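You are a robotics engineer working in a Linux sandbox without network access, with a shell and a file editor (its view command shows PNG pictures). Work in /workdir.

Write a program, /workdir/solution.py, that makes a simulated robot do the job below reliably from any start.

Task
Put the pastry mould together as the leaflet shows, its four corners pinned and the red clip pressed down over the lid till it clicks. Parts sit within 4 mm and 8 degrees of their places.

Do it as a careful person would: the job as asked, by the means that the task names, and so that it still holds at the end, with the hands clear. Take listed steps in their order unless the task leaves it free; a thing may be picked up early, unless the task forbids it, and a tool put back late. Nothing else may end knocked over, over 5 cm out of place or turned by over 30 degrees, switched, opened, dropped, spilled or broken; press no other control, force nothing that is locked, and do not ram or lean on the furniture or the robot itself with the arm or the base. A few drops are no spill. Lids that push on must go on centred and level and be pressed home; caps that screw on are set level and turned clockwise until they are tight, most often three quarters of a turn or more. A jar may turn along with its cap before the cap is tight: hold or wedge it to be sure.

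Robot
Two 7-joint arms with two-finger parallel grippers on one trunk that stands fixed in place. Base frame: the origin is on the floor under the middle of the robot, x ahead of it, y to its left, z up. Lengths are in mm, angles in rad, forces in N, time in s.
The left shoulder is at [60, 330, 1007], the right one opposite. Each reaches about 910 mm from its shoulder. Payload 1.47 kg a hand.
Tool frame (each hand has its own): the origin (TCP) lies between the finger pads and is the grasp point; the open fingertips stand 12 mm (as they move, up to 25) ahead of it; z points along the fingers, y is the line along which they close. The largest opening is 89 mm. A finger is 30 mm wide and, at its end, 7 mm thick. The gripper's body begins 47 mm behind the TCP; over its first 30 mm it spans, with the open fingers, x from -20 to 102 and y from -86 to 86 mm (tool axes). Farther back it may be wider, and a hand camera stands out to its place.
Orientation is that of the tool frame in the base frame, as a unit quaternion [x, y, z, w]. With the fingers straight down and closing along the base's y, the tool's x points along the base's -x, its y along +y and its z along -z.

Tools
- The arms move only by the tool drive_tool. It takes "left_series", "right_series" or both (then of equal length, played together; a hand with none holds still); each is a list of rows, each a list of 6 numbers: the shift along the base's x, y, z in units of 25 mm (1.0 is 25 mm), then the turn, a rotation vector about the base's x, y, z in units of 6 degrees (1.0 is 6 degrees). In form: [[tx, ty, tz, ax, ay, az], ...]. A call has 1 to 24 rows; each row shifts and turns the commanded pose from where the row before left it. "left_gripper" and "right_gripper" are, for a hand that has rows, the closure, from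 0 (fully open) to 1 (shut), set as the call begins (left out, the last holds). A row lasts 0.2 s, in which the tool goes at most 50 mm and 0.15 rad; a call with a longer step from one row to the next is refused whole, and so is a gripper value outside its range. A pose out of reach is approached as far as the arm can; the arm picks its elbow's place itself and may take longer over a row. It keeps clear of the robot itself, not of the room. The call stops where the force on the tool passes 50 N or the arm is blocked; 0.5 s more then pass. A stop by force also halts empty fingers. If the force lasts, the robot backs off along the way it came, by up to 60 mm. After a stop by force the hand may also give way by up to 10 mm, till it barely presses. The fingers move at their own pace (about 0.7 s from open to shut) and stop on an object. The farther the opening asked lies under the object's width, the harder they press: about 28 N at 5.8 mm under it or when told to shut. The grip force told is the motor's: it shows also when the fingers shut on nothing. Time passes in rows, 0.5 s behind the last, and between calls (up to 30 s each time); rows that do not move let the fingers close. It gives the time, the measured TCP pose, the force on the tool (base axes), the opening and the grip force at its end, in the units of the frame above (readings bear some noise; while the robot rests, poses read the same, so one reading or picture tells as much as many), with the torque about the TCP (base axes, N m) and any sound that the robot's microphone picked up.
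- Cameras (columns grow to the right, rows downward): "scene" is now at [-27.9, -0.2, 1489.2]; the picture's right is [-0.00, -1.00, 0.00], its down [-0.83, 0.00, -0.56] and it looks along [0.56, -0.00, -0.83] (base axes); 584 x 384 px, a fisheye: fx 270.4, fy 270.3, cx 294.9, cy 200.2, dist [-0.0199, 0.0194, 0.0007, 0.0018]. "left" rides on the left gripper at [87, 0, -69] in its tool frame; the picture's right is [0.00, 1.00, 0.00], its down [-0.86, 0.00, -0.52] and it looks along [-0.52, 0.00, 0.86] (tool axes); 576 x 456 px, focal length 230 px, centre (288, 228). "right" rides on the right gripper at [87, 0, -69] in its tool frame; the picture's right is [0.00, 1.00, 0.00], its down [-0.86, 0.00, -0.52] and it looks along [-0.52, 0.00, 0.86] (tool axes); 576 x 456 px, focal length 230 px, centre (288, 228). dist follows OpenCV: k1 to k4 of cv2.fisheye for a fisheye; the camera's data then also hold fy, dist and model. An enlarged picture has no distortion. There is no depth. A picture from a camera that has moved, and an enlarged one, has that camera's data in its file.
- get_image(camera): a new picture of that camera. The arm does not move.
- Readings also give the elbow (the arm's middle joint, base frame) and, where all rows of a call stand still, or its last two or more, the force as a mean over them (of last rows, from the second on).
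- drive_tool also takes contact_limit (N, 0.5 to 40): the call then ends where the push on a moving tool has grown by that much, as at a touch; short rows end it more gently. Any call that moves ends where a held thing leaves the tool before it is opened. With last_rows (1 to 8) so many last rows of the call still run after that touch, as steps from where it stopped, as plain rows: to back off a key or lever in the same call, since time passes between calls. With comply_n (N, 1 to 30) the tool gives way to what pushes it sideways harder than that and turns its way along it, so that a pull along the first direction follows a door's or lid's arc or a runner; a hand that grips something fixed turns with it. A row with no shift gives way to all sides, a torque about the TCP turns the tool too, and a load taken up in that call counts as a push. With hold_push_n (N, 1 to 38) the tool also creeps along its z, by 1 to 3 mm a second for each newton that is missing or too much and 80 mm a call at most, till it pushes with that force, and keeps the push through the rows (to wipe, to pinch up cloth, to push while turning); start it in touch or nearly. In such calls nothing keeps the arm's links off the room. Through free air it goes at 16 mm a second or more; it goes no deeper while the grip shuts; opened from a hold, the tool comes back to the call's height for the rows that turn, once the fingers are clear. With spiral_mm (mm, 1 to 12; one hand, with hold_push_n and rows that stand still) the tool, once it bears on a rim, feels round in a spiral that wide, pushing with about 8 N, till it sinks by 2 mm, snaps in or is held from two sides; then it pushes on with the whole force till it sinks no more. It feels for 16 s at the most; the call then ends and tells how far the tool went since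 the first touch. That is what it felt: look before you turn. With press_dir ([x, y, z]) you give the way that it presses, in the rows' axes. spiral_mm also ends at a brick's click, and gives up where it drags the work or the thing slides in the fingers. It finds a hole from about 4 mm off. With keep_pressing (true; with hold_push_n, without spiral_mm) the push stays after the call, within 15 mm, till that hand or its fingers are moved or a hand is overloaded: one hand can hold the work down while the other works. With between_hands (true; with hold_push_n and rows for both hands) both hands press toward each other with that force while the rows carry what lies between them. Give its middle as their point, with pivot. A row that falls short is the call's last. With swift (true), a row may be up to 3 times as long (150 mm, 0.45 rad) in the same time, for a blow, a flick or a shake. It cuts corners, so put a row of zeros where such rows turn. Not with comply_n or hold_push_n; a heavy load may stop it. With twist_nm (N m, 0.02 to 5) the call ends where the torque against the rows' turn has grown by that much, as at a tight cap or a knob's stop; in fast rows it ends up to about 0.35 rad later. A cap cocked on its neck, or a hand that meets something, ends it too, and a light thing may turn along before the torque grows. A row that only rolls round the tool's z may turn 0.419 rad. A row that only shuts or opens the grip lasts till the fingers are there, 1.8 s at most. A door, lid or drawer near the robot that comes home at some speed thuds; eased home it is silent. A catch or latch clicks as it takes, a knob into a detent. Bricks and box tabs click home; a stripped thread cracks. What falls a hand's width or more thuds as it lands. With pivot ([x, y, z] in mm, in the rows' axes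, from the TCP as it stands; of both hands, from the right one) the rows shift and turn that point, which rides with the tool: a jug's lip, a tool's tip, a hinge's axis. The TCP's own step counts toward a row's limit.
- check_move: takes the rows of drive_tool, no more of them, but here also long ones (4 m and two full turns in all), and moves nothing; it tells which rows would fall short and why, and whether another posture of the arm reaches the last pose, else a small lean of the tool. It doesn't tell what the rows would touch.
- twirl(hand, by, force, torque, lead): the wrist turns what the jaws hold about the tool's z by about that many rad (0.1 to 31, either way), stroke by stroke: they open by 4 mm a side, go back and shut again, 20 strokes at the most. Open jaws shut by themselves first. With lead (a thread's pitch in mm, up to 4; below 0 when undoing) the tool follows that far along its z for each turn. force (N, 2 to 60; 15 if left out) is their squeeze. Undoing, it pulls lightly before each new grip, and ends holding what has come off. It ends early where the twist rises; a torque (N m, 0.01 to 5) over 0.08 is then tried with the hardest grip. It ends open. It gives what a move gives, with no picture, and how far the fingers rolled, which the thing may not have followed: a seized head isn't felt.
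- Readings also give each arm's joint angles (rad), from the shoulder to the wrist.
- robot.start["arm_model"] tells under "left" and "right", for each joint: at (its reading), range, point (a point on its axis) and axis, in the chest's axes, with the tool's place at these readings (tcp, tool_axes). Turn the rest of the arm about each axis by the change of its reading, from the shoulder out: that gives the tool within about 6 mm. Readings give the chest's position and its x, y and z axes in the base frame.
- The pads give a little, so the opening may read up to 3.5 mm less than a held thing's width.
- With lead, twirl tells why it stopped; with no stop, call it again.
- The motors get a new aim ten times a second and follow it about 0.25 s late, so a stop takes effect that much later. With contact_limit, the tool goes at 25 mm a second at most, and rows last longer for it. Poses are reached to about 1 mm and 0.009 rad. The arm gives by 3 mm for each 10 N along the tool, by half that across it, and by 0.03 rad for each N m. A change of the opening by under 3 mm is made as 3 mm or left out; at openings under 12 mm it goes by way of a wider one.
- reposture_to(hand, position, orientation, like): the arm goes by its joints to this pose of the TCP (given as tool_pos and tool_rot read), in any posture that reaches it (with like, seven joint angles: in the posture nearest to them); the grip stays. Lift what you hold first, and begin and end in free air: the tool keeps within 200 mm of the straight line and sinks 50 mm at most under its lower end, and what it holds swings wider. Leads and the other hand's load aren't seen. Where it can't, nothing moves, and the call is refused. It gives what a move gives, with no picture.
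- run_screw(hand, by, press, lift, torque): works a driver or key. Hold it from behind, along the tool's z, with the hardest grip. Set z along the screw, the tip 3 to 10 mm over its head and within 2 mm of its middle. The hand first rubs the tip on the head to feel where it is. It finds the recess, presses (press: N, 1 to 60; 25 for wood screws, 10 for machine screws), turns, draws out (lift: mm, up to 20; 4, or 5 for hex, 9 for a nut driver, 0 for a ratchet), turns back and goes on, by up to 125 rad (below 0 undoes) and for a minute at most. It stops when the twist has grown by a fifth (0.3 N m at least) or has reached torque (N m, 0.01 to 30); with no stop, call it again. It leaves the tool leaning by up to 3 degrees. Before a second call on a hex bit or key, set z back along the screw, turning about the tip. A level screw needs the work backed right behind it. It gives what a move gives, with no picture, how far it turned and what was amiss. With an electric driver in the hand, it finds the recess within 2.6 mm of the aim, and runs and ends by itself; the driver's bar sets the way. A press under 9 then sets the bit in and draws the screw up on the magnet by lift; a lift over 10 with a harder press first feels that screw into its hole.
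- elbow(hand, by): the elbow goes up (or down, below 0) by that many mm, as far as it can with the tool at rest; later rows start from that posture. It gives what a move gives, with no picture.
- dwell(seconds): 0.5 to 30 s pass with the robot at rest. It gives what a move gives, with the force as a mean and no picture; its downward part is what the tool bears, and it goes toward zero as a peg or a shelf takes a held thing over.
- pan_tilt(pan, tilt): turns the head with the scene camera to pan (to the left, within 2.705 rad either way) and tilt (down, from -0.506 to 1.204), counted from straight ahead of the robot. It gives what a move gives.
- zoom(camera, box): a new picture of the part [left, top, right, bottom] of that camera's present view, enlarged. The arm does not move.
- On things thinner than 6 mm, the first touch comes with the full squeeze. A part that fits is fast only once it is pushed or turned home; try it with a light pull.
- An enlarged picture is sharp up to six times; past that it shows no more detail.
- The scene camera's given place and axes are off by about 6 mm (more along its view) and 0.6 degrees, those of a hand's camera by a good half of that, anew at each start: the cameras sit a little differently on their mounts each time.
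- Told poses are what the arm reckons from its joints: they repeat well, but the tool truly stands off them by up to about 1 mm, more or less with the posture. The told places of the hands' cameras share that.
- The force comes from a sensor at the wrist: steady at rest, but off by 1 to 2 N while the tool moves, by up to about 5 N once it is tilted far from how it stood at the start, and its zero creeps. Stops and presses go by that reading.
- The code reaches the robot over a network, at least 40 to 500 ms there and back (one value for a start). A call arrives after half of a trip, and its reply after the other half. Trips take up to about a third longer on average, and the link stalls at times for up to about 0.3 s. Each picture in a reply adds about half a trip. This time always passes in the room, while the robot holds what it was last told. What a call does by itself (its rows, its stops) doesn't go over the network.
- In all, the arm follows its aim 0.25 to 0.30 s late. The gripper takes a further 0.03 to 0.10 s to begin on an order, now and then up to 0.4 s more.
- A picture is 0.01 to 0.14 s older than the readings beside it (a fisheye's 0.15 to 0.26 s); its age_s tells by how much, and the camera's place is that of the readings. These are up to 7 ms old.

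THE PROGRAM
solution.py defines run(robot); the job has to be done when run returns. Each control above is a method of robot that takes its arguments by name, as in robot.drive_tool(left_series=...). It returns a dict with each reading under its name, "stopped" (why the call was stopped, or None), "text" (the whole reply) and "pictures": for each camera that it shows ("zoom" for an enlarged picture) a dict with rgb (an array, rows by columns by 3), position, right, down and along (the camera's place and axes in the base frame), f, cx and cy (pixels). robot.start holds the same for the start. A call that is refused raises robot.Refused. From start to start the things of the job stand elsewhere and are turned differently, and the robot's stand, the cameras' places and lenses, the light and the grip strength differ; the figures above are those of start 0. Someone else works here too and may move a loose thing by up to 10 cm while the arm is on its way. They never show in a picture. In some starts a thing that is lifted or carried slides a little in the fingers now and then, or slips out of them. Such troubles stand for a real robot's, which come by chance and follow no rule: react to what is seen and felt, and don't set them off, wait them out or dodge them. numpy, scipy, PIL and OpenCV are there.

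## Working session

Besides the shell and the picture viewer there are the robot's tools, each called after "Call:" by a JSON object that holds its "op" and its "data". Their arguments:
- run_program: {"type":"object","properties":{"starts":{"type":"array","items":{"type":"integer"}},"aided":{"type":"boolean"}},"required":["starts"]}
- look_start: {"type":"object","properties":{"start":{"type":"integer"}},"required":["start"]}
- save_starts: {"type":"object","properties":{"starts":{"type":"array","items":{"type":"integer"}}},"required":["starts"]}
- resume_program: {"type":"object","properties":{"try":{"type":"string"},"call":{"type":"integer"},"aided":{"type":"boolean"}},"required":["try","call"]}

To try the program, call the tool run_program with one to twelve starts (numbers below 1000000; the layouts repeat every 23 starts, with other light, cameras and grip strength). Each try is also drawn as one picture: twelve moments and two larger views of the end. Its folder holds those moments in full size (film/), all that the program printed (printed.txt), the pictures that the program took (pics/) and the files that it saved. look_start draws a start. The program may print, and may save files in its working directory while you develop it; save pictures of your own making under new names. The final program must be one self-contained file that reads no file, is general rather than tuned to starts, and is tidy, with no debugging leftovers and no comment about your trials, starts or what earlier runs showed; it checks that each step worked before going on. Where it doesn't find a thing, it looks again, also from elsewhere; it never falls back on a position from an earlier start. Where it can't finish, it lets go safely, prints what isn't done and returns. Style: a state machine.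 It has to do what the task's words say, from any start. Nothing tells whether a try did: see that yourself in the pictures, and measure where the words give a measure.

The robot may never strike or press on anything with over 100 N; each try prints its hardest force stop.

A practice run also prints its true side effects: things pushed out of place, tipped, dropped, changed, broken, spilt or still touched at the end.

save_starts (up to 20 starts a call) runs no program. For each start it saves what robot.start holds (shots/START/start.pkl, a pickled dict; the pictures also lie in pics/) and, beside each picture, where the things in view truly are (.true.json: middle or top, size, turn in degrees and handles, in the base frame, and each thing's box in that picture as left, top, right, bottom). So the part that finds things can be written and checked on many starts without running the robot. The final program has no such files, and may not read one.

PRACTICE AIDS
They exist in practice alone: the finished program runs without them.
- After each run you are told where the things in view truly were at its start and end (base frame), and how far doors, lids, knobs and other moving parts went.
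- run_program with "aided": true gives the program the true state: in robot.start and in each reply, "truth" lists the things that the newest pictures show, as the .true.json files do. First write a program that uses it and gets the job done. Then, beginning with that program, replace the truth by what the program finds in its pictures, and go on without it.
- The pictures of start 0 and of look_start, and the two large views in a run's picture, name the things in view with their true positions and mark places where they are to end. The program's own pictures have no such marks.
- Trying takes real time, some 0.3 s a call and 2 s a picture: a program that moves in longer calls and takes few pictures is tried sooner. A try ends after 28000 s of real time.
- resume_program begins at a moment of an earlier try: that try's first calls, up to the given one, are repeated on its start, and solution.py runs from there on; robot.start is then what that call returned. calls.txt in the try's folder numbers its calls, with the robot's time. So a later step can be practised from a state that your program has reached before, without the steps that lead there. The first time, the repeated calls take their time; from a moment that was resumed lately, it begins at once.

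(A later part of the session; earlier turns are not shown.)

```bash
cd /workdir; ls; ls dev dev/src backup; wc -l dev/src/*
```

```text
backup
data
dev
pics
runs
shots
solution.py
start0
tools_truth.py
backup:
solution_025.py
solution_026.py
src_010
src_017
src_019
src_020
src_021
src_023
src_024
src_024pre
src_025
src_026

dev:
bench.py
build.py
bv.py
cover.py
cover2.py
det.py
dist.py
drop.py
dry.py
dv.py
ed.py
ends.py
exp_lib.py
fit1.py
fit2.py
fm.py
geo0.py
hook.py
hp.py
lg.sh
lib0.py
mb.sh
mock.py
mont.py
par1.pkl
phys.py
resume.py
rv.py
sc.py
src
st.py
sum.py

dev/src:
00_base.py
10_kin.py
20_shapes.py
30_fit.py
40_search.py
50_robot.py
60_plan.py
70_job.py
    80 dev/src/00_base.py
    72 dev/src/10_kin.py
   308 dev/src/20_shapes.py
   272 dev/src/30_fit.py
   340 dev/src/40_search.py
   404 dev/src/50_robot.py
   279 dev/src/60_plan.py
   675 dev/src/70_job.py
  2430 total
```

```bash
cd /workdir; sed -n 1,420p dev/src/70_job.py
```

```text
# ---------------------------------------------------------------- the mould

SEATED = np.array([0.8, 0.8, 0.3, 0.4 * DEG, 0.4 * DEG, 0.5 * DEG])
MOST_SHIFT, MOST_TURN = 3.4, 6


class Place:
    """A part's place in the mould.

    seat is its pose on the sole, and stations are the stops on the way in, as shifts from the seat.
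    Lower than gate over the seat, it has found its way. It rests on the places in needs.
    """

    def __init__(self, shape, seat, stations, gate, needs=()):
        self.shape, self.seat, self.stations, self.gate, self.needs = shape, seat, stations, gate, needs
        self.part = None

    def goal(self, sole):
        """Where the part belongs; a round one goes through the holes as they truly stand."""
        T = sole.T @ self.seat
        if self.shape.symmetry or not all(need.part for need in self.needs):
            return T
        holes = [min(apply(need.part.T, HOLES[need.shape]), key=lambda hole: np.linalg.norm(hole - T[:3, 3]))
                 for need in self.needs]
        slope = (holes[0] - holes[-1])[:2] / max(holes[0][2] - holes[-1][2], 1)
        axis = np.array([*(slope / max(1, np.linalg.norm(slope) / 0.055)), 1])
        return frame(holes[0] + axis * (T[2, 3] - holes[0][2]), T[:3, 1], axis)

    def misfit(self, part, sole):
        """The part's shift (in the seat's axes) and turn in degrees from where it belongs."""
        off = inv(self.goal(sole)) @ part.T
        shift = apply(off, part.shape.centre) - part.shape.centre
        if not part.shape.symmetry:
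            return shift, tilt_of(off)
        return shift, min(apart(off, symmetry)[1] for symmetry in symmetries(part.shape))

    def holds(self, part, sole, slack=1.0):
        if part.shape is not self.shape:
            return False
        shift, angle = self.misfit(part, sole)
        return angle < MOST_TURN and np.linalg.norm(shift * (1, 1, 0.7)) < slack * MOST_SHIFT

    def track(self, part, sole, views, others, heights=(0,)):
        """Find the part in or near this place. Gives how well the pictures bear it out."""
        goal, shifts = self.goal(sole), np.arange(-5, 6)
        if part.shape.symmetry:
            part.T = between(squared(part, self.seat, sole.T[2, 3]), closest(goal, part.shape, part.T), 2)[0]
        else:
            part.T = goal
        moves = [grid(part.T, Z, shifts if part.shape.symmetry else [0], shifts, shifts, heights)]
        if part.shape in (LONG, SHORT):
            moves.append(grid(part.T, Z, (-1, 0, 1), np.arange(-45, 46), (-1, 0, 1)))
        return refit(views, part, np.concatenate(moves), others, SEATED)


def leaflet_steps(sole):
    """The places in the leaflet's order; of those alike, the far ones first."""
    def far_first(places):
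        return sorted(places, key=lambda place: -place.goal(sole)[0, 3])

    longs = [Place(LONG, turn(Z, a) @ pose((0, 35, FLOOR)), [(0, 0, 55), (0, 0, 9)], 2.1) for a in (0, 180)]
    shorts = [Place(SHORT, turn(Z, a) @ pose((0, 90, FLOOR)), [(0, 4, 100), (0, 4, 9), (0, 0.3, 7)], 2.1,
                    longs) for a in (90, 270)]
    pins = []
    for short, x in itertools.product(shorts, (-41.5, 41.5)):
        seat = short.seat @ pose((x, 6.5, 10))
        long = longs[0] if seat[1, 3] > 0 else longs[1]
        pins.append(Place(PIN, seat, [(0, 0, 85), (0, 0, 60)], 14, (short, long)))
    lid = Place(LID, pose((0, 0, FLOOR + WALL_HEIGHT - 6.3)), [(0, 0, 60), (0, 0, 26)], 3.2, longs + shorts)
    clip = Place(CLIP, pose((0, 0, FLOOR)), [(0, 0, 110), (0, 0, 10)], 3.6, [lid])
    chimneys = [Place(CHIMNEY, lid.seat @ pose((x, 0, -5)), [(0, 0, 55), (0, 0, 20)], 6, [lid])
                for x in (-60, 60)]
    return far_first(longs) + shorts + far_first(pins) + [lid, clip] + chimneys


# ---------------------------------------------------------------- the job

PARTS = {SOLE: 1, LID_BOARD: 1, WALL_BOARD: 1, LID: 1, CLIP: 1, LONG: 2, SHORT: 2, PIN: 4, CHIMNEY: 2}
ASIDE = {SOLE: ((), ()), LONG: ((0,), (92, -90)), SHORT: ((0,), (93, -86)), PIN: ((90,), ()), LID: ((0,), (180,)),
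         CLIP: ((0,), (90,)), CHIMNEY: ((0, 180), (86,))}
WHOLE_TOP, NEAR = ((230, -520), (930, 700)), 190
MOST_ATTEMPTS, MOST_SURVEYS, MOST_TROUBLES = 14, 5, 30
NUDGES = (0, 0), (0, 0), (0.9, 0), (-0.9, 0), (0, 0.9), (0, -0.9)
SETBACKS = Trouble, ValueError, LookupError, cv2.error  # pictures that show too little can make the sums fail


class Impasse(Exception):
    """Trying again has not helped."""


class Job:
    """The state machine: each state does its work, checks it and returns the next state."""

    def __init__(self, robot):
        self.rig = Rig(robot)
        self.planner = Planner(self.rig)
        self.places, self.doubted = [], []
        self.place = self.part = self.pick = self.arm = None
        self.goals = self.goal = self.meeting = None
        self.is_aside = self.clicked = False
        self.surveys = self.troubles = 0
        self.attempts = collections.Counter()

    def run(self):
        state = self.begin
        while state:
            try:
                state = state()
            except SETBACKS as trouble:
                print(f"Looking again: {trouble}.")
                self.troubles += 1
                state = self.recover if self.troubles < MOST_TROUBLES else self.give_up
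            except Impasse:
                state = self.give_up

    # -- what is known

    def all_of(self, shape):
        return [thing for thing in self.rig.things if thing.shape is shape]

    def missing(self, shape):
        return PARTS[shape] - len(self.all_of(shape))

    def without(self, thing):
        return [other for other in self.rig.things if other is not thing]

    @property
    def sole(self):
        return self.all_of(SOLE)[0]

    @property
    def seated(self):
        return [place.part for place in self.places if place.part]

    @property
    def loose(self):
        return [thing for thing in self.rig.things if thing.shape in TIPS and thing not in self.seated]

    @property
    def riders(self):
        """The loose things that lie on the sole or in the mould, the highest first."""
        level = self.sole.T[2, 3] + 3
        return sorted((thing for thing in self.loose
                       if distances(thing.skin * (1, 1, 0) + level * Z, [self.sole]).min() < 1),
                      key=lambda thing: -thing.centre[2])

    def confirm(self, thing, views):
        """Fit the thing to new pictures where it was last seen. Gives its merit, or 0 if it is not there."""
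        others = self.without(thing)
        worth, fitted = polish(views, thing.shape, thing.T, others, self.rig.table)
        if worth < enough(thing.shape) or any(other.shape is thing.shape and same(other, fitted) for other in others):
            return 0
        settle(views, fitted, others, self.rig.table)
        thing.T = fitted.T if thing.shape.symmetry else levelled(fitted.T, thing.T)
        return worth

    def is_gone(self, thing, views, share=0.6):
        """Whether the pictures show the thing's place well, but not the thing."""
        return (agreement(views, thing, self.rig.things)[1] > 60
                and best_fit(views, thing.shape, [thing.T], self.without(thing))[0][0]
                < share * enough(thing.shape))

    def follow_mould(self, views, guesses):
        """The sole stays put unless the pictures clearly show it elsewhere; then all on it has gone along."""
        sole, mould = self.sole, [self.sole] + self.seated
        others = [thing for thing in self.rig.things if thing not in mould]
        least, move = max(sure(SOLE), merit(views, sole, self.rig.things) + 0.15), np.eye(4)
        for guess in guesses:
            guess = closest(guess, SOLE, sole.T)
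            load = [Thing(part.shape, guess @ inv(sole.T) @ part.T) for part in self.seated]
            worth, fitted = best_fit(views, SOLE, [guess], others + load, FLAT)[0]
            if (worth > least and np.dot(apart(fitted.T, sole.T), (1, 2)) > 3.5
                    and agreement(views, fitted, others + load)[1] > 110):
                least, move = worth, fitted.T @ inv(sole.T)
        for thing in mould:
            thing.T = move @ thing.T

    def watch_mould(self, views, held=None, spread=None):
        """Fit the mould, and a part held over it, to new pictures. Gives the parts that seem amiss.

        A part that later ones hold fast cannot have slid far, so it takes more to doubt its measure.
        """
        sole, places, shifts = self.sole, [place for place in self.places if place.part], np.arange(-15, 16, 1.5)
        moves = grid(sole.T, Z, np.arange(-6, 6.1), shifts, shifts)
        self.follow_mould(views, scan(views, sole, moves, self.rig.things, 2))
        for place in places:
            place.track(place.part, sole, views, self.without(place.part))
        things, spreads = [sole] + self.seated, [None] + [SEATED] * len(places)
        if held:
            things, spreads = things + [held], spreads + [spread]
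        fit(views, things, (2, 1.5, 1.2, 1.2), spreads, wobble=True)
        if self.is_gone(sole, views):
            return [sole]
        fast = {need for place in places for need in place.needs}
        return [place.part for place in places if self.is_gone(place.part, views, 0.85)
                or not place.holds(place.part, sole, 1.6 if place in fast else 1)]

    def inspect_mould(self):
        """Look the mould over from all sides. Gives the parts that are amiss."""
        rig, arm, middle = self.rig, self.arm, self.sole.centre + 55 * Z
        rig.other(arm).park()
        arm.open(FULL_GAP)
        views = arm.inspect(middle, 130, (90, 180, 270), 260, 30)
        arm.park()
        views.append(rig.glance(middle, 200))
        relief = Relief(views, rig.table, middle[:2] - NEAR, middle[:2] + NEAR)
        self.follow_mould(views, [T for _, T in relief.search(SOLE, np.eye(4), 2)])
        return self.watch_mould(views)

    def gauge(self, arm, views, over_mould=False):
        """Measure how the hand holds its part. Over the mould, gives the parts that seem amiss."""
        part = arm.held
        spread = np.kron(np.eye(2), arm.T[:3, :3]) * (1.5, 0.6, 1.2, 0.5 * DEG, 1.5 * DEG, 0.5 * DEG)
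        pad, others = arm.T @ pose((0, 0, tip_ahead(arm.gap) - 8)), self.without(part)
        near = grid(pad, Y, np.arange(-6, 6.1, 0.75), np.arange(-6, 7), [0], np.arange(-4, 7))
        far = grid(pad, Y, np.arange(-45, 45.1, 1.5), np.arange(-12, 13, 1.5), [0], np.arange(-3, 17, 1.5))
        sag = grid(pad @ pose((0, 0, 6)), X, np.arange(-36, 36.1, 1.5), np.arange(-4, 5), [0], np.arange(-2, 4))
        moves = np.concatenate([near, far] if over_mould else [near, far, sag])
        if refit(views, part, moves, others, spread) < (0.6 if over_mould else 0.9) * enough(part.shape):
            raise Trouble(f"the {part.shape.name} is not seen in the hand")
        amiss = self.watch_mould(views, part, spread) if over_mould else []
        arm.hold = inv(arm.T) @ part.T
        return amiss

    def take_stock(self, views, low, high, bar=sure):
        """Bring the list of things up to date within this part of the worktop."""
        rig, doubtful = self.rig, []
        if self.places and self.watch_mould(views):
            self.unseat(self.inspect_mould())
        for thing in [thing for shape in PARTS for thing in self.all_of(shape) if thing not in self.seated]:
            inside = ((thing.centre[:2] > low) & (thing.centre[:2] < high)).all()
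            if not inside or thing.shape is SOLE and self.places or agreement(views, thing, rig.things)[1] < 40:
                continue
            if self.confirm(thing, views) <= (bar if thing.shape in TIPS else enough)(thing.shape):
                rig.things.remove(thing)
                doubtful.append(thing)
        relief = Relief(views, rig.table, low, high)
        for shape in filter(self.missing, PARTS):
            hints = [thing.T for thing in doubtful if thing.shape is shape] + self.hints(shape)
            rig.things += find(relief, shape, self.missing(shape), rig.things, rests(shape), bar(shape), hints)
        rig.things += [thing for thing in doubtful if thing.shape in BOARDS and self.missing(thing.shape)]
        self.reseat()

    def rummage(self, views, point):
        """Search round the point for missing parts that lean on something or lie on top of it."""
        rig, shapes = self.rig, list(filter(self.missing, (SOLE, *TIPS)))
        relief = shapes and Relief(views, rig.table, point[:2] - NEAR, point[:2] + NEAR)
        for shape in shapes:
            rig.things += find(relief, shape, self.missing(shape), rig.things, leanings(shape), sure(shape) + 0.03)
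        self.reseat()

    def hints(self, shape):
        """Poses in and just over the shape's empty places."""
        return [shifted(place.goal(self.sole), height * Z) for place in self.places for height in (0, 9, 18)
                if place.shape is shape and not place.part]

    def reseat(self):
        for place, part in itertools.product(self.places, self.loose):
            if not place.part and place.holds(part, self.sole) and (part.shape is not CLIP or self.clicked):
                place.part = part

    def unseat(self, parts):
        for place in self.places:
            if place.part in parts:
                place.part = None

    def free_spots(self, part, rest, clear):
        """Poses on the bare worktop for the part, the roomy ones that both arms reach first."""
        rig, worktop, others = self.rig, self.rig.worktop, self.without(part)
        if part.shape is not SOLE and not self.places:
            others += [Thing(SOLE, T) for T in self.sites()]
        spots = np.array(list(itertools.product(range(300, 661, 10), range(-360, 461, 20), [rig.table])))
        outline = apply(rest, part.shape.skin)
        points = spots[:, None] + outline[np.unique(np.rint(outline[:, :2] / 12), axis=0, return_index=True)[1]]
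        inset = worktop.inset(points).min(1)
        room, verge = (worktop.clearance(points, [thing for thing in others if (thing.shape in BOARDS) == low])
                       .min(1) for low in (False, True))
        near, far = np.sort([np.linalg.norm((points - arm.chain.shoulder)[..., :2], axis=2).max(1)
                             for arm in rig.arms], 0)
        if part.shape is SOLE:
            cost = (far / 400 + excess(far, 640) / 20 + excess(140, inset) / 25
                    + excess(70, room) / 15 + excess(22, verge) / 6)
        else:
            cost = (excess(far, 620) / 120 + excess(near, 560) / 40 + excess(130, inset) / 45
                    + excess(70, np.minimum(room, verge + 25)) / 15)
        free = (inset > 22) & (room > clear) & (verge > clear - 25)
        return [pose(spots[k]) @ rest for k in np.argsort(cost) if free[k]]

    def sites(self):
        """Where the sole is best laid: crosswise, well inside the worktop, and all in reach of both arms."""
        return [closest(T, SOLE, self.sole.T) for T in self.free_spots(self.sole, turn(Z, 90), 30)[:1]]

    def aside(self, part, choice):
        """Poses in which the part may be put down for a new grip: upright as first choice, lying as second."""
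        shape = part.shape
        return [T for tip in ASIDE[shape][choice] for yaw in range(0, 360 if tip else shape.symmetry or 45, 45)
                for T in self.free_spots(part, turn(Z, yaw) @ resting(shape, tip), 40)[:50:25]]

    # -- looking

    def begin(self):
        for arm in self.rig.arms:
            arm.open(FULL_GAP)
            arm.park()
        self.rig.face_worktop()
        return self.survey

    def survey(self):
        """Look over the whole worktop, from other sides each time."""
        rig, swerve = self.rig, (0, 30, -30, 15)[self.surveys % 4]
        self.surveys += 1
        if self.surveys > MOST_SURVEYS:
            raise Impasse
        for arm in rig.arms:
            arm.park()
        views = [rig.glance((570, y + swerve, rig.table), 290) for y in (430, 80, -270)]
        for arm, lines in ((rig.left, (560, 380, 200)), (rig.right, (-300, -50))):
            arm.open(FULL_GAP)
            for y, yaw in zip(lines, (110, 250, 110)):
                views += arm.inspect((490, y + swerve, rig.table), 240, [yaw + swerve], 420, 0)
            for y in lines[::-1]:
                views += arm.inspect((760, y + swerve, rig.table), 240, [180 + swerve], 430, -12)
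            arm.park()
        if rig.worktop is None and not self.first_sight(views):
            return self.survey
        self.take_stock(views, *WHOLE_TOP, sure if self.surveys < 3 else enough)
        for base in [thing for thing in rig.things if thing.shape in BASES]:
            self.rummage(views, base.centre)
        return self.choose

    def first_sight(self, views):
        """Line the cameras up on the sole and the boards, and find the worktop's edges and the leaflet."""
        rig = self.rig
        for mount in (rig.head, rig.left.mount, rig.right.mount):
            mount.balance([view for view in views if view.mount is mount], rig.table)
        relief = Relief(views, rig.table, *WHOLE_TOP)
        bases = [Thing(shape, T) for shape, count in ((SOLE, 1), (WALL_BOARD, 2))
                 for _, T in relief.search(shape, np.eye(4), count)]
        fit(views, bases, (16, 14, 12, 8, 6, 4, 3), [FLAT] * 3, calibrate=True)
        for board in bases[1:]:
            board.T = best_fit(views, WALL_BOARD, [board.T, board.T @ turn(Z, 90)], [])[0][1].T
        fit(views, bases, (4, 3, 2, 2, 1.5, 1.5), [FLAT] * 3, calibrate=True)
        if min(merit(views, base) for base in bases) < 0.25:
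            return False

        def fittings(T):
            (plain, few), (fitted, many) = (agreement(views, Thing(shape, T)) for shape in BOARDS)
            return (fitted * many - plain * few) / (many - few + 1)

        lid_board = Thing(LID_BOARD, max((board.T @ turn(Z, a) for board in bases[1:] for a in (0, 180)),
                                         key=fittings))
        wall_board = max(bases[1:], key=lambda board: np.linalg.norm(board.centre - lid_board.centre))
        rig.worktop = Worktop(relief)
        del relief
        back = Relief(views, rig.table, lid_board.centre[:2] + (135, -300), lid_board.centre[:2] + (330, 300))
        rig.things = [bases[0], lid_board, wall_board, find_leaflet(back)]
        return True

    def seek(self):
        """Look closely round the place where the part was last; if anything is missing, everywhere."""
        rig, point = self.rig, np.array([*self.part.centre[:2], self.rig.table + 20])
        arm = min(rig.arms, key=lambda arm: np.linalg.norm(point - arm.chain.shoulder))
        for each in rig.arms:
            each.park()
        views = [rig.glance(point, 240)] + [rig.glance(sole.centre + 50 * Z) for sole in self.all_of(SOLE)]
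        arm.open(FULL_GAP)
        views += arm.inspect(point, 190, np.array([100, 180, 260]) + 17 * (self.troubles % 3 - 1), 340, 14)
        self.take_stock(views, point[:2] - NEAR, point[:2] + NEAR)
        self.rummage(views, point)
        return self.survey if any(map(self.missing, PARTS)) else self.choose

    def calibrate(self):
        """Line all three cameras up on the sole where it now lies."""
        rig, sole, views = self.rig, self.sole, []
        for arm in (self.arm, rig.other(self.arm)):
            arm.open(FULL_GAP)
            for yaw, distance, slant in ((90, 170, 30), (180, 330, 10), (270, 170, 30), (arm.sign * 40, 260, 20)):
                views += arm.inspect(sole.centre, 140, [yaw], distance, slant)
            arm.park()
        views += [rig.glance(sole.centre)] + [rig.glance((570, y, rig.table), 290) for y in (430, -270)]
        bases = [thing for thing in rig.things if thing.shape in BASES]
        for base in bases:
            base.T = squared(base, np.eye(4), rig.table)
        fit(views, bases, (8, 6, 4, 3, 2, 2, 1.5, 1.5, 1.5), [FLAT] * len(bases), self.loose, True, True)
        if merit(views, sole, rig.things) < enough(SOLE):
            raise Trouble("the sole is not where it was put")
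        self.places = leaflet_steps(sole)
        return self.choose

    def mould_views(self):
        half = self.part.shape.radius + 30
        return [self.arm.look(self.part.centre - 0.3 * half * Z, half), self.rig.glance(self.sole.centre + 50 * Z)]

    # -- deciding

    def attempt(self):
        self.attempts[self.place] += 1
        if self.attempts[self.place] > MOST_ATTEMPTS:
            raise Impasse

    def choose(self):
        """Pick the next part, and the way to take it."""
        if not self.all_of(SOLE):
            return self.survey
        if not self.places:
            return self.prepare
        self.place = place = next((place for place in self.places if not place.part), None)
        self.attempt()
        if place is None:
            return self.finish
        for later in self.places:
            if later.part and not all(need.part for need in later.needs):
                later.part = None
        goal, riders = place.goal(self.sole), self.riders
        strays = [thing for thing in riders if thing.shape is not place.shape]
        if self.plan(strays, None):
            return self.approach
        parts = [thing for thing in self.loose if thing.shape is place.shape]
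        parts.sort(key=lambda part: np.linalg.norm(part.centre - goal[:3, 3]))
        if not parts:
```

```bash
cd /workdir; sed -n 420,680p dev/src/70_job.py
```

```text
        if not parts:
            return self.survey
        first = [part for part in parts if part in riders]
        return self.approach if self.plan(first, [goal]) or self.plan(parts, [goal]) else self.make_room(parts)

    def prepare(self):
        """Clear the sole, and lay it crosswise where both arms reach all of it."""
        sole = self.sole
        self.attempt()
        if self.riders:
            return self.approach if self.plan(self.riders, None) else self.make_room(self.riders)
        return self.approach if self.plan([sole], self.sites()) else self.make_room([sole])

    def make_room(self, parts):
        """No grip was found: put aside what lies on the parts or nearest to them, or else look again."""
        def gap(thing):
            return min(distances(part.skin[::3], [thing], 80).min() for part in parts)

        near = sorted((thing for thing in self.loose if thing not in parts and gap(thing) < 45), key=gap)
        if self.plan(near, None) or self.plan(parts, None, covered=True):
            return self.approach
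        self.part, self.planner.failed = parts[0], []
        raise Trouble(f"no hand can take the {self.part.shape.name}")

    def plan(self, parts, goals, covered=False):
        """Find a grip on one of the parts that leads to the goals (None: aside), the plainest way first."""
        planner = self.planner

        def direct(pick):
            option = planner.place(pick.arm, self.part, inv(pick.grip.T), pick.grip.width, self.goals)
            return option and option[0]

        def passed(pick):
            return planner.meeting(pick.arm, self.part, inv(pick.grip.T), pick.grip.width, self.goals) and 0.0

        parts = [part for part in parts if covered or not planner.covers(part)]
        for stage, onward, self.part in itertools.product(range(3), (direct, passed), parts):
            self.is_aside = stage > 0
            self.goals = self.aside(self.part, stage - 1) if self.is_aside else goals
            self.pick = self.goals and planner.pick(self.part, onward)
            if self.pick:
                return True
        return False

    # -- handling

    def approach(self):
        """Go over the part and see that it, and what stands round it, is still there."""
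        rig, part, pick = self.rig, self.part, self.pick
        self.arm = arm = pick.arm
        self.planner.failed.append(pick.tool(part))
        rig.other(arm).park()
        views = []
        if tilt_of(part.T) > 10 or part.shape is SOLE:
            views += arm.inspect(part.centre, part.shape.radius + 25, (120, 240), 220)
        arm.open(pick.gap)
        arm.travel(backed(pick.tool(part), HOVER))
        views += [arm.look(part.centre, part.shape.radius + 25), rig.glance(part.centre, 200)]
        before = part.T
        if not self.confirm(part, views):
            rig.things.remove(part)
            raise Trouble(f"the {part.shape.name} is not where it was")
        for thing in self.loose:
            if thing is not part and thing not in self.doubted and self.is_gone(thing, views[-1:]):
                self.doubted.append(thing)
                raise Trouble(f"the {thing.shape.name} is not where it was")
        if apart(before, part.T)[1] > 25 or self.planner.opening(pick, part, 0.5) is None:
            return self.choose
        return self.grasp

    def grasp(self):
        rig, arm, part, pick = self.rig, self.arm, self.part, self.pick
        grip, tool = pick.grip, pick.tool(part)
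        arm.open(min(pick.gap, self.planner.opening(pick, part, 0.5)))
        arm.drive(backed(tool, 45))
        touched = arm.feel(backed(tool, -9 if grip.feel else 0), 16 if grip.feel else 6)
        short = (inv(tool) @ arm.T)[2, 3]
        if touched and short < (-7 if grip.feel else -3.5):
            raise Trouble(f"the hand met something on its way to the {part.shape.name}")
        felt = arm.height(arm.T) - FLOOR
        if touched and part.shape is SOLE and abs(felt) < 2.5 and tilt_of(part.T) < 0.6:
            rig.table += felt
        if touched:
            arm.drive(backed(arm.aim, 0.5 + max(0, tip_ahead(grip.width) - tip_ahead(arm.gap))
                             + (arm.gap - grip.width) / 4 * abs(math.sin(grip.skew * DEG))))
        arm.seize(part, grip)
        if part.shape is SOLE:
            arm.drive(shifted(arm.aim, 28 * Z), 6)
        elif arm.drive(shifted(arm.aim, LIFT * Z), 5, 8):
            raise Trouble(f"the {part.shape.name} is stuck")
        self.planner.failed.pop()
        return self.carry

    def carry(self):
        """With the part in hand: on to its goal, or to the other hand."""
        arm, part, planner = self.arm, self.part, self.planner
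        option = planner.place(arm, part, arm.hold, arm.width, self.goals)
        if option:
            self.goal = option[1]
            return self.set_down if self.is_aside or part.shape is SOLE else self.insert
        self.meeting = planner.meeting(arm, part, arm.hold, arm.width, self.goals)
        if self.meeting:
            return self.hand_over
        raise Trouble(f"the {part.shape.name} cannot be set down as it is held")

    def hand_over(self):
        rig, part, giver = self.rig, self.part, self.arm
        taker, (give, grip) = rig.other(giver), self.meeting
        half = part.shape.radius + 20
        giver.travel(give)
        views, before = [giver.look(part.centre, half), rig.glance(part.centre)], giver.hold
        self.gauge(giver, views)
        if apart(before, giver.hold)[1] > 6:
            self.attempt()
            return self.carry
        taker.open(grip.gaps[0])
        taker.travel(backed(part.T @ grip.T, HOVER))
        self.gauge(giver, views + [taker.look(part.centre, half)])
        tool = part.T @ grip.T
        taker.drive(backed(tool, 50))
        if taker.feel(tool, 6) and apart(taker.T, tool)[0] > 4:
            taker.drive(backed(tool, HOVER))
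            raise Trouble(f"the {taker.side} hand met something at the {part.shape.name}")
        taker.seize(part, grip)
        self.arm = taker
        giver.let_go()
        giver.park()
        return self.carry

    def set_down(self):
        """Put the part on the bare worktop."""
        arm, part = self.arm, self.part
        arm.travel(shifted(self.goal, 30 * Z) @ inv(arm.hold))
        if part.shape is not SOLE:
            self.gauge(arm, [arm.look(part.centre, part.shape.radius + 25), self.rig.glance(part.centre)])
            arm.drive(shifted(self.goal, 20 * Z) @ inv(arm.hold), 5, 5)
        arm.feel(shifted(self.goal, -8 * Z) @ inv(arm.hold), 16, 7 if part.shape is SOLE else 3)
        arm.let_go()
        return self.calibrate if part.shape is SOLE else self.seek

    def tool_at(self, shift):
        """The tool's pose with the part shifted so from its place."""
        return closest(self.place.goal(self.sole) @ pose(shift), self.part.shape, self.goal) @ inv(self.arm.hold)

    def line_up(self, station):
        """Measure the part against the mould, and bring it to the station."""
        arm, part, doubts = self.arm, self.part, 0
        for _ in range(4):
            amiss = [thing for thing in self.gauge(arm, self.mould_views(), True) if thing not in self.doubted]
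            doubts = doubts + 1 if amiss else 0
            if doubts == 2:
                self.doubted += amiss
                raise Trouble(f"the {amiss[0].shape.name} has left its place")
            off, turned = apart(part.T, self.tool_at(station) @ arm.hold)
            if turned > 3 and not self.planner.place(arm, part, arm.hold, arm.width, self.goals):
                raise Trouble(f"the {part.shape.name} has slid too far in the hand")
            arm.drive(self.tool_at(station), 4, 4)
            if off < 2 and turned < 1.5 and not amiss:
                return

    def insert(self):
        """Bring the part down into its place, measuring it against the mould at each station."""
        arm, part, place = self.arm, self.part, self.place
        arm.travel(self.tool_at(place.stations[0]))
        self.line_up(place.stations[0])
        for station in place.stations[1:]:
            if arm.drive(self.tool_at(station), 4, 4):
                raise Trouble(f"the {part.shape.name} met something over its place")
            self.line_up(station)
        last = place.stations[-1]
        for nudge in NUDGES:
            arm.trim(self.tool_at((*nudge, last[2])), arm.hold[:3, 3])
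            arm.drive(self.tool_at((*nudge, -4)), 1, 2)
            height = place.misfit(part, self.sole)[0][2]
            if height < place.gate:
                if height > 2 and part.shape is not CLIP:
                    arm.drive(self.tool_at((*nudge, -3)), 1, 5)
                return self.press if part.shape is CLIP else self.release
            arm.drive(self.tool_at((*nudge, last[2])), 3)
            self.line_up(last)
        raise Trouble(f"the {part.shape.name} does not go into its place")

    def press(self):
        """Push the clip down till it clicks; if nothing is heard, a light pull tells whether it holds."""
        arm = self.arm
        self.clicked = any(arm.push_down(force) for force in (10, 18, 28, 38))
        arm.push_down(2)
        self.clicked = self.clicked or arm.drive(shifted(arm.aim, 12 * Z), 0.5, 7)
        return self.release if self.clicked else self.insert

    def release(self):
        """Let go, and see that the part sits as it should."""
        part, place = self.part, self.place
        self.arm.let_go()
        views = self.mould_views()
        worth = place.track(part, self.sole, views, self.without(part), np.arange(-12, 25, 1.5))
        if worth < 0.8 * enough(part.shape) or not place.holds(part, self.sole):
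            raise Trouble(f"the {part.shape.name} is not seen in its place")
        place.part, self.doubted, self.surveys = part, [], 1
        if self.watch_mould(views):
            raise Trouble("the mould seems to have been disturbed")
        return self.choose

    # -- trouble and the end

    def recover(self):
        """Put down what is held, draw back and look again."""
        for arm in sorted(self.rig.arms, key=lambda arm: arm.held is not None):
            if arm.held and self.rig.other(arm).held is not arm.held:
                self.put_away(arm)
            elif arm.held:
                arm.let_go()
            elif arm.height(arm.T) < 125:
                arm.open(max(arm.gap, 14))
                arm.draw_back()
        return self.seek if self.part and self.rig.worktop else self.survey

    def put_away(self, arm):
        """Set the held part on a free spot, as well as the hold allows; what is stuck stays."""
        self.part = part = arm.held
        rise = min(25, TRAVEL_HEIGHTS[0] - arm.height(arm.aim))
        if rise < 1 or not arm.drive(shifted(arm.aim, rise * Z), 1.5, 4):
            as_held = self.free_spots(part, laid(part.shape, part.T), 30)[:60:6]
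            for goals in (self.aside(part, 0), self.aside(part, 1), as_held):
                option = self.planner.place(arm, part, arm.hold, arm.width, goals)
                route = option and arm.route(shifted(option[1], 30 * Z) @ inv(arm.hold))
                if route:
                    arm.follow(route)
                    break
            arm.feel(shifted(arm.aim, Z * (self.rig.table - 10 - part.skin[:, 2].min())), 25, 3)
        arm.let_go()

    def finish(self):
        """Check the finished mould; what is amiss is done again."""
        amiss = self.inspect_mould()
        if amiss:
            self.part = amiss[0]
            self.unseat(amiss)
            raise Trouble(f"the {self.part.shape.name} has left its place")
        print("The mould is put together.")

    def give_up(self):
        """Let go safely and tell what is left to do."""
        for arm in self.rig.arms:
            try:
                if arm.held:
                    self.put_away(arm)
                arm.park()
            except SETBACKS as trouble:
                print(f"The {arm.side} arm stays where it is: {trouble}.")
        left = [place.shape.name for place in self.places if not place.part]
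        print("Not done:", ", ".join(left) if self.places else "the whole mould")


def run(robot):
    Job(robot).run()
```

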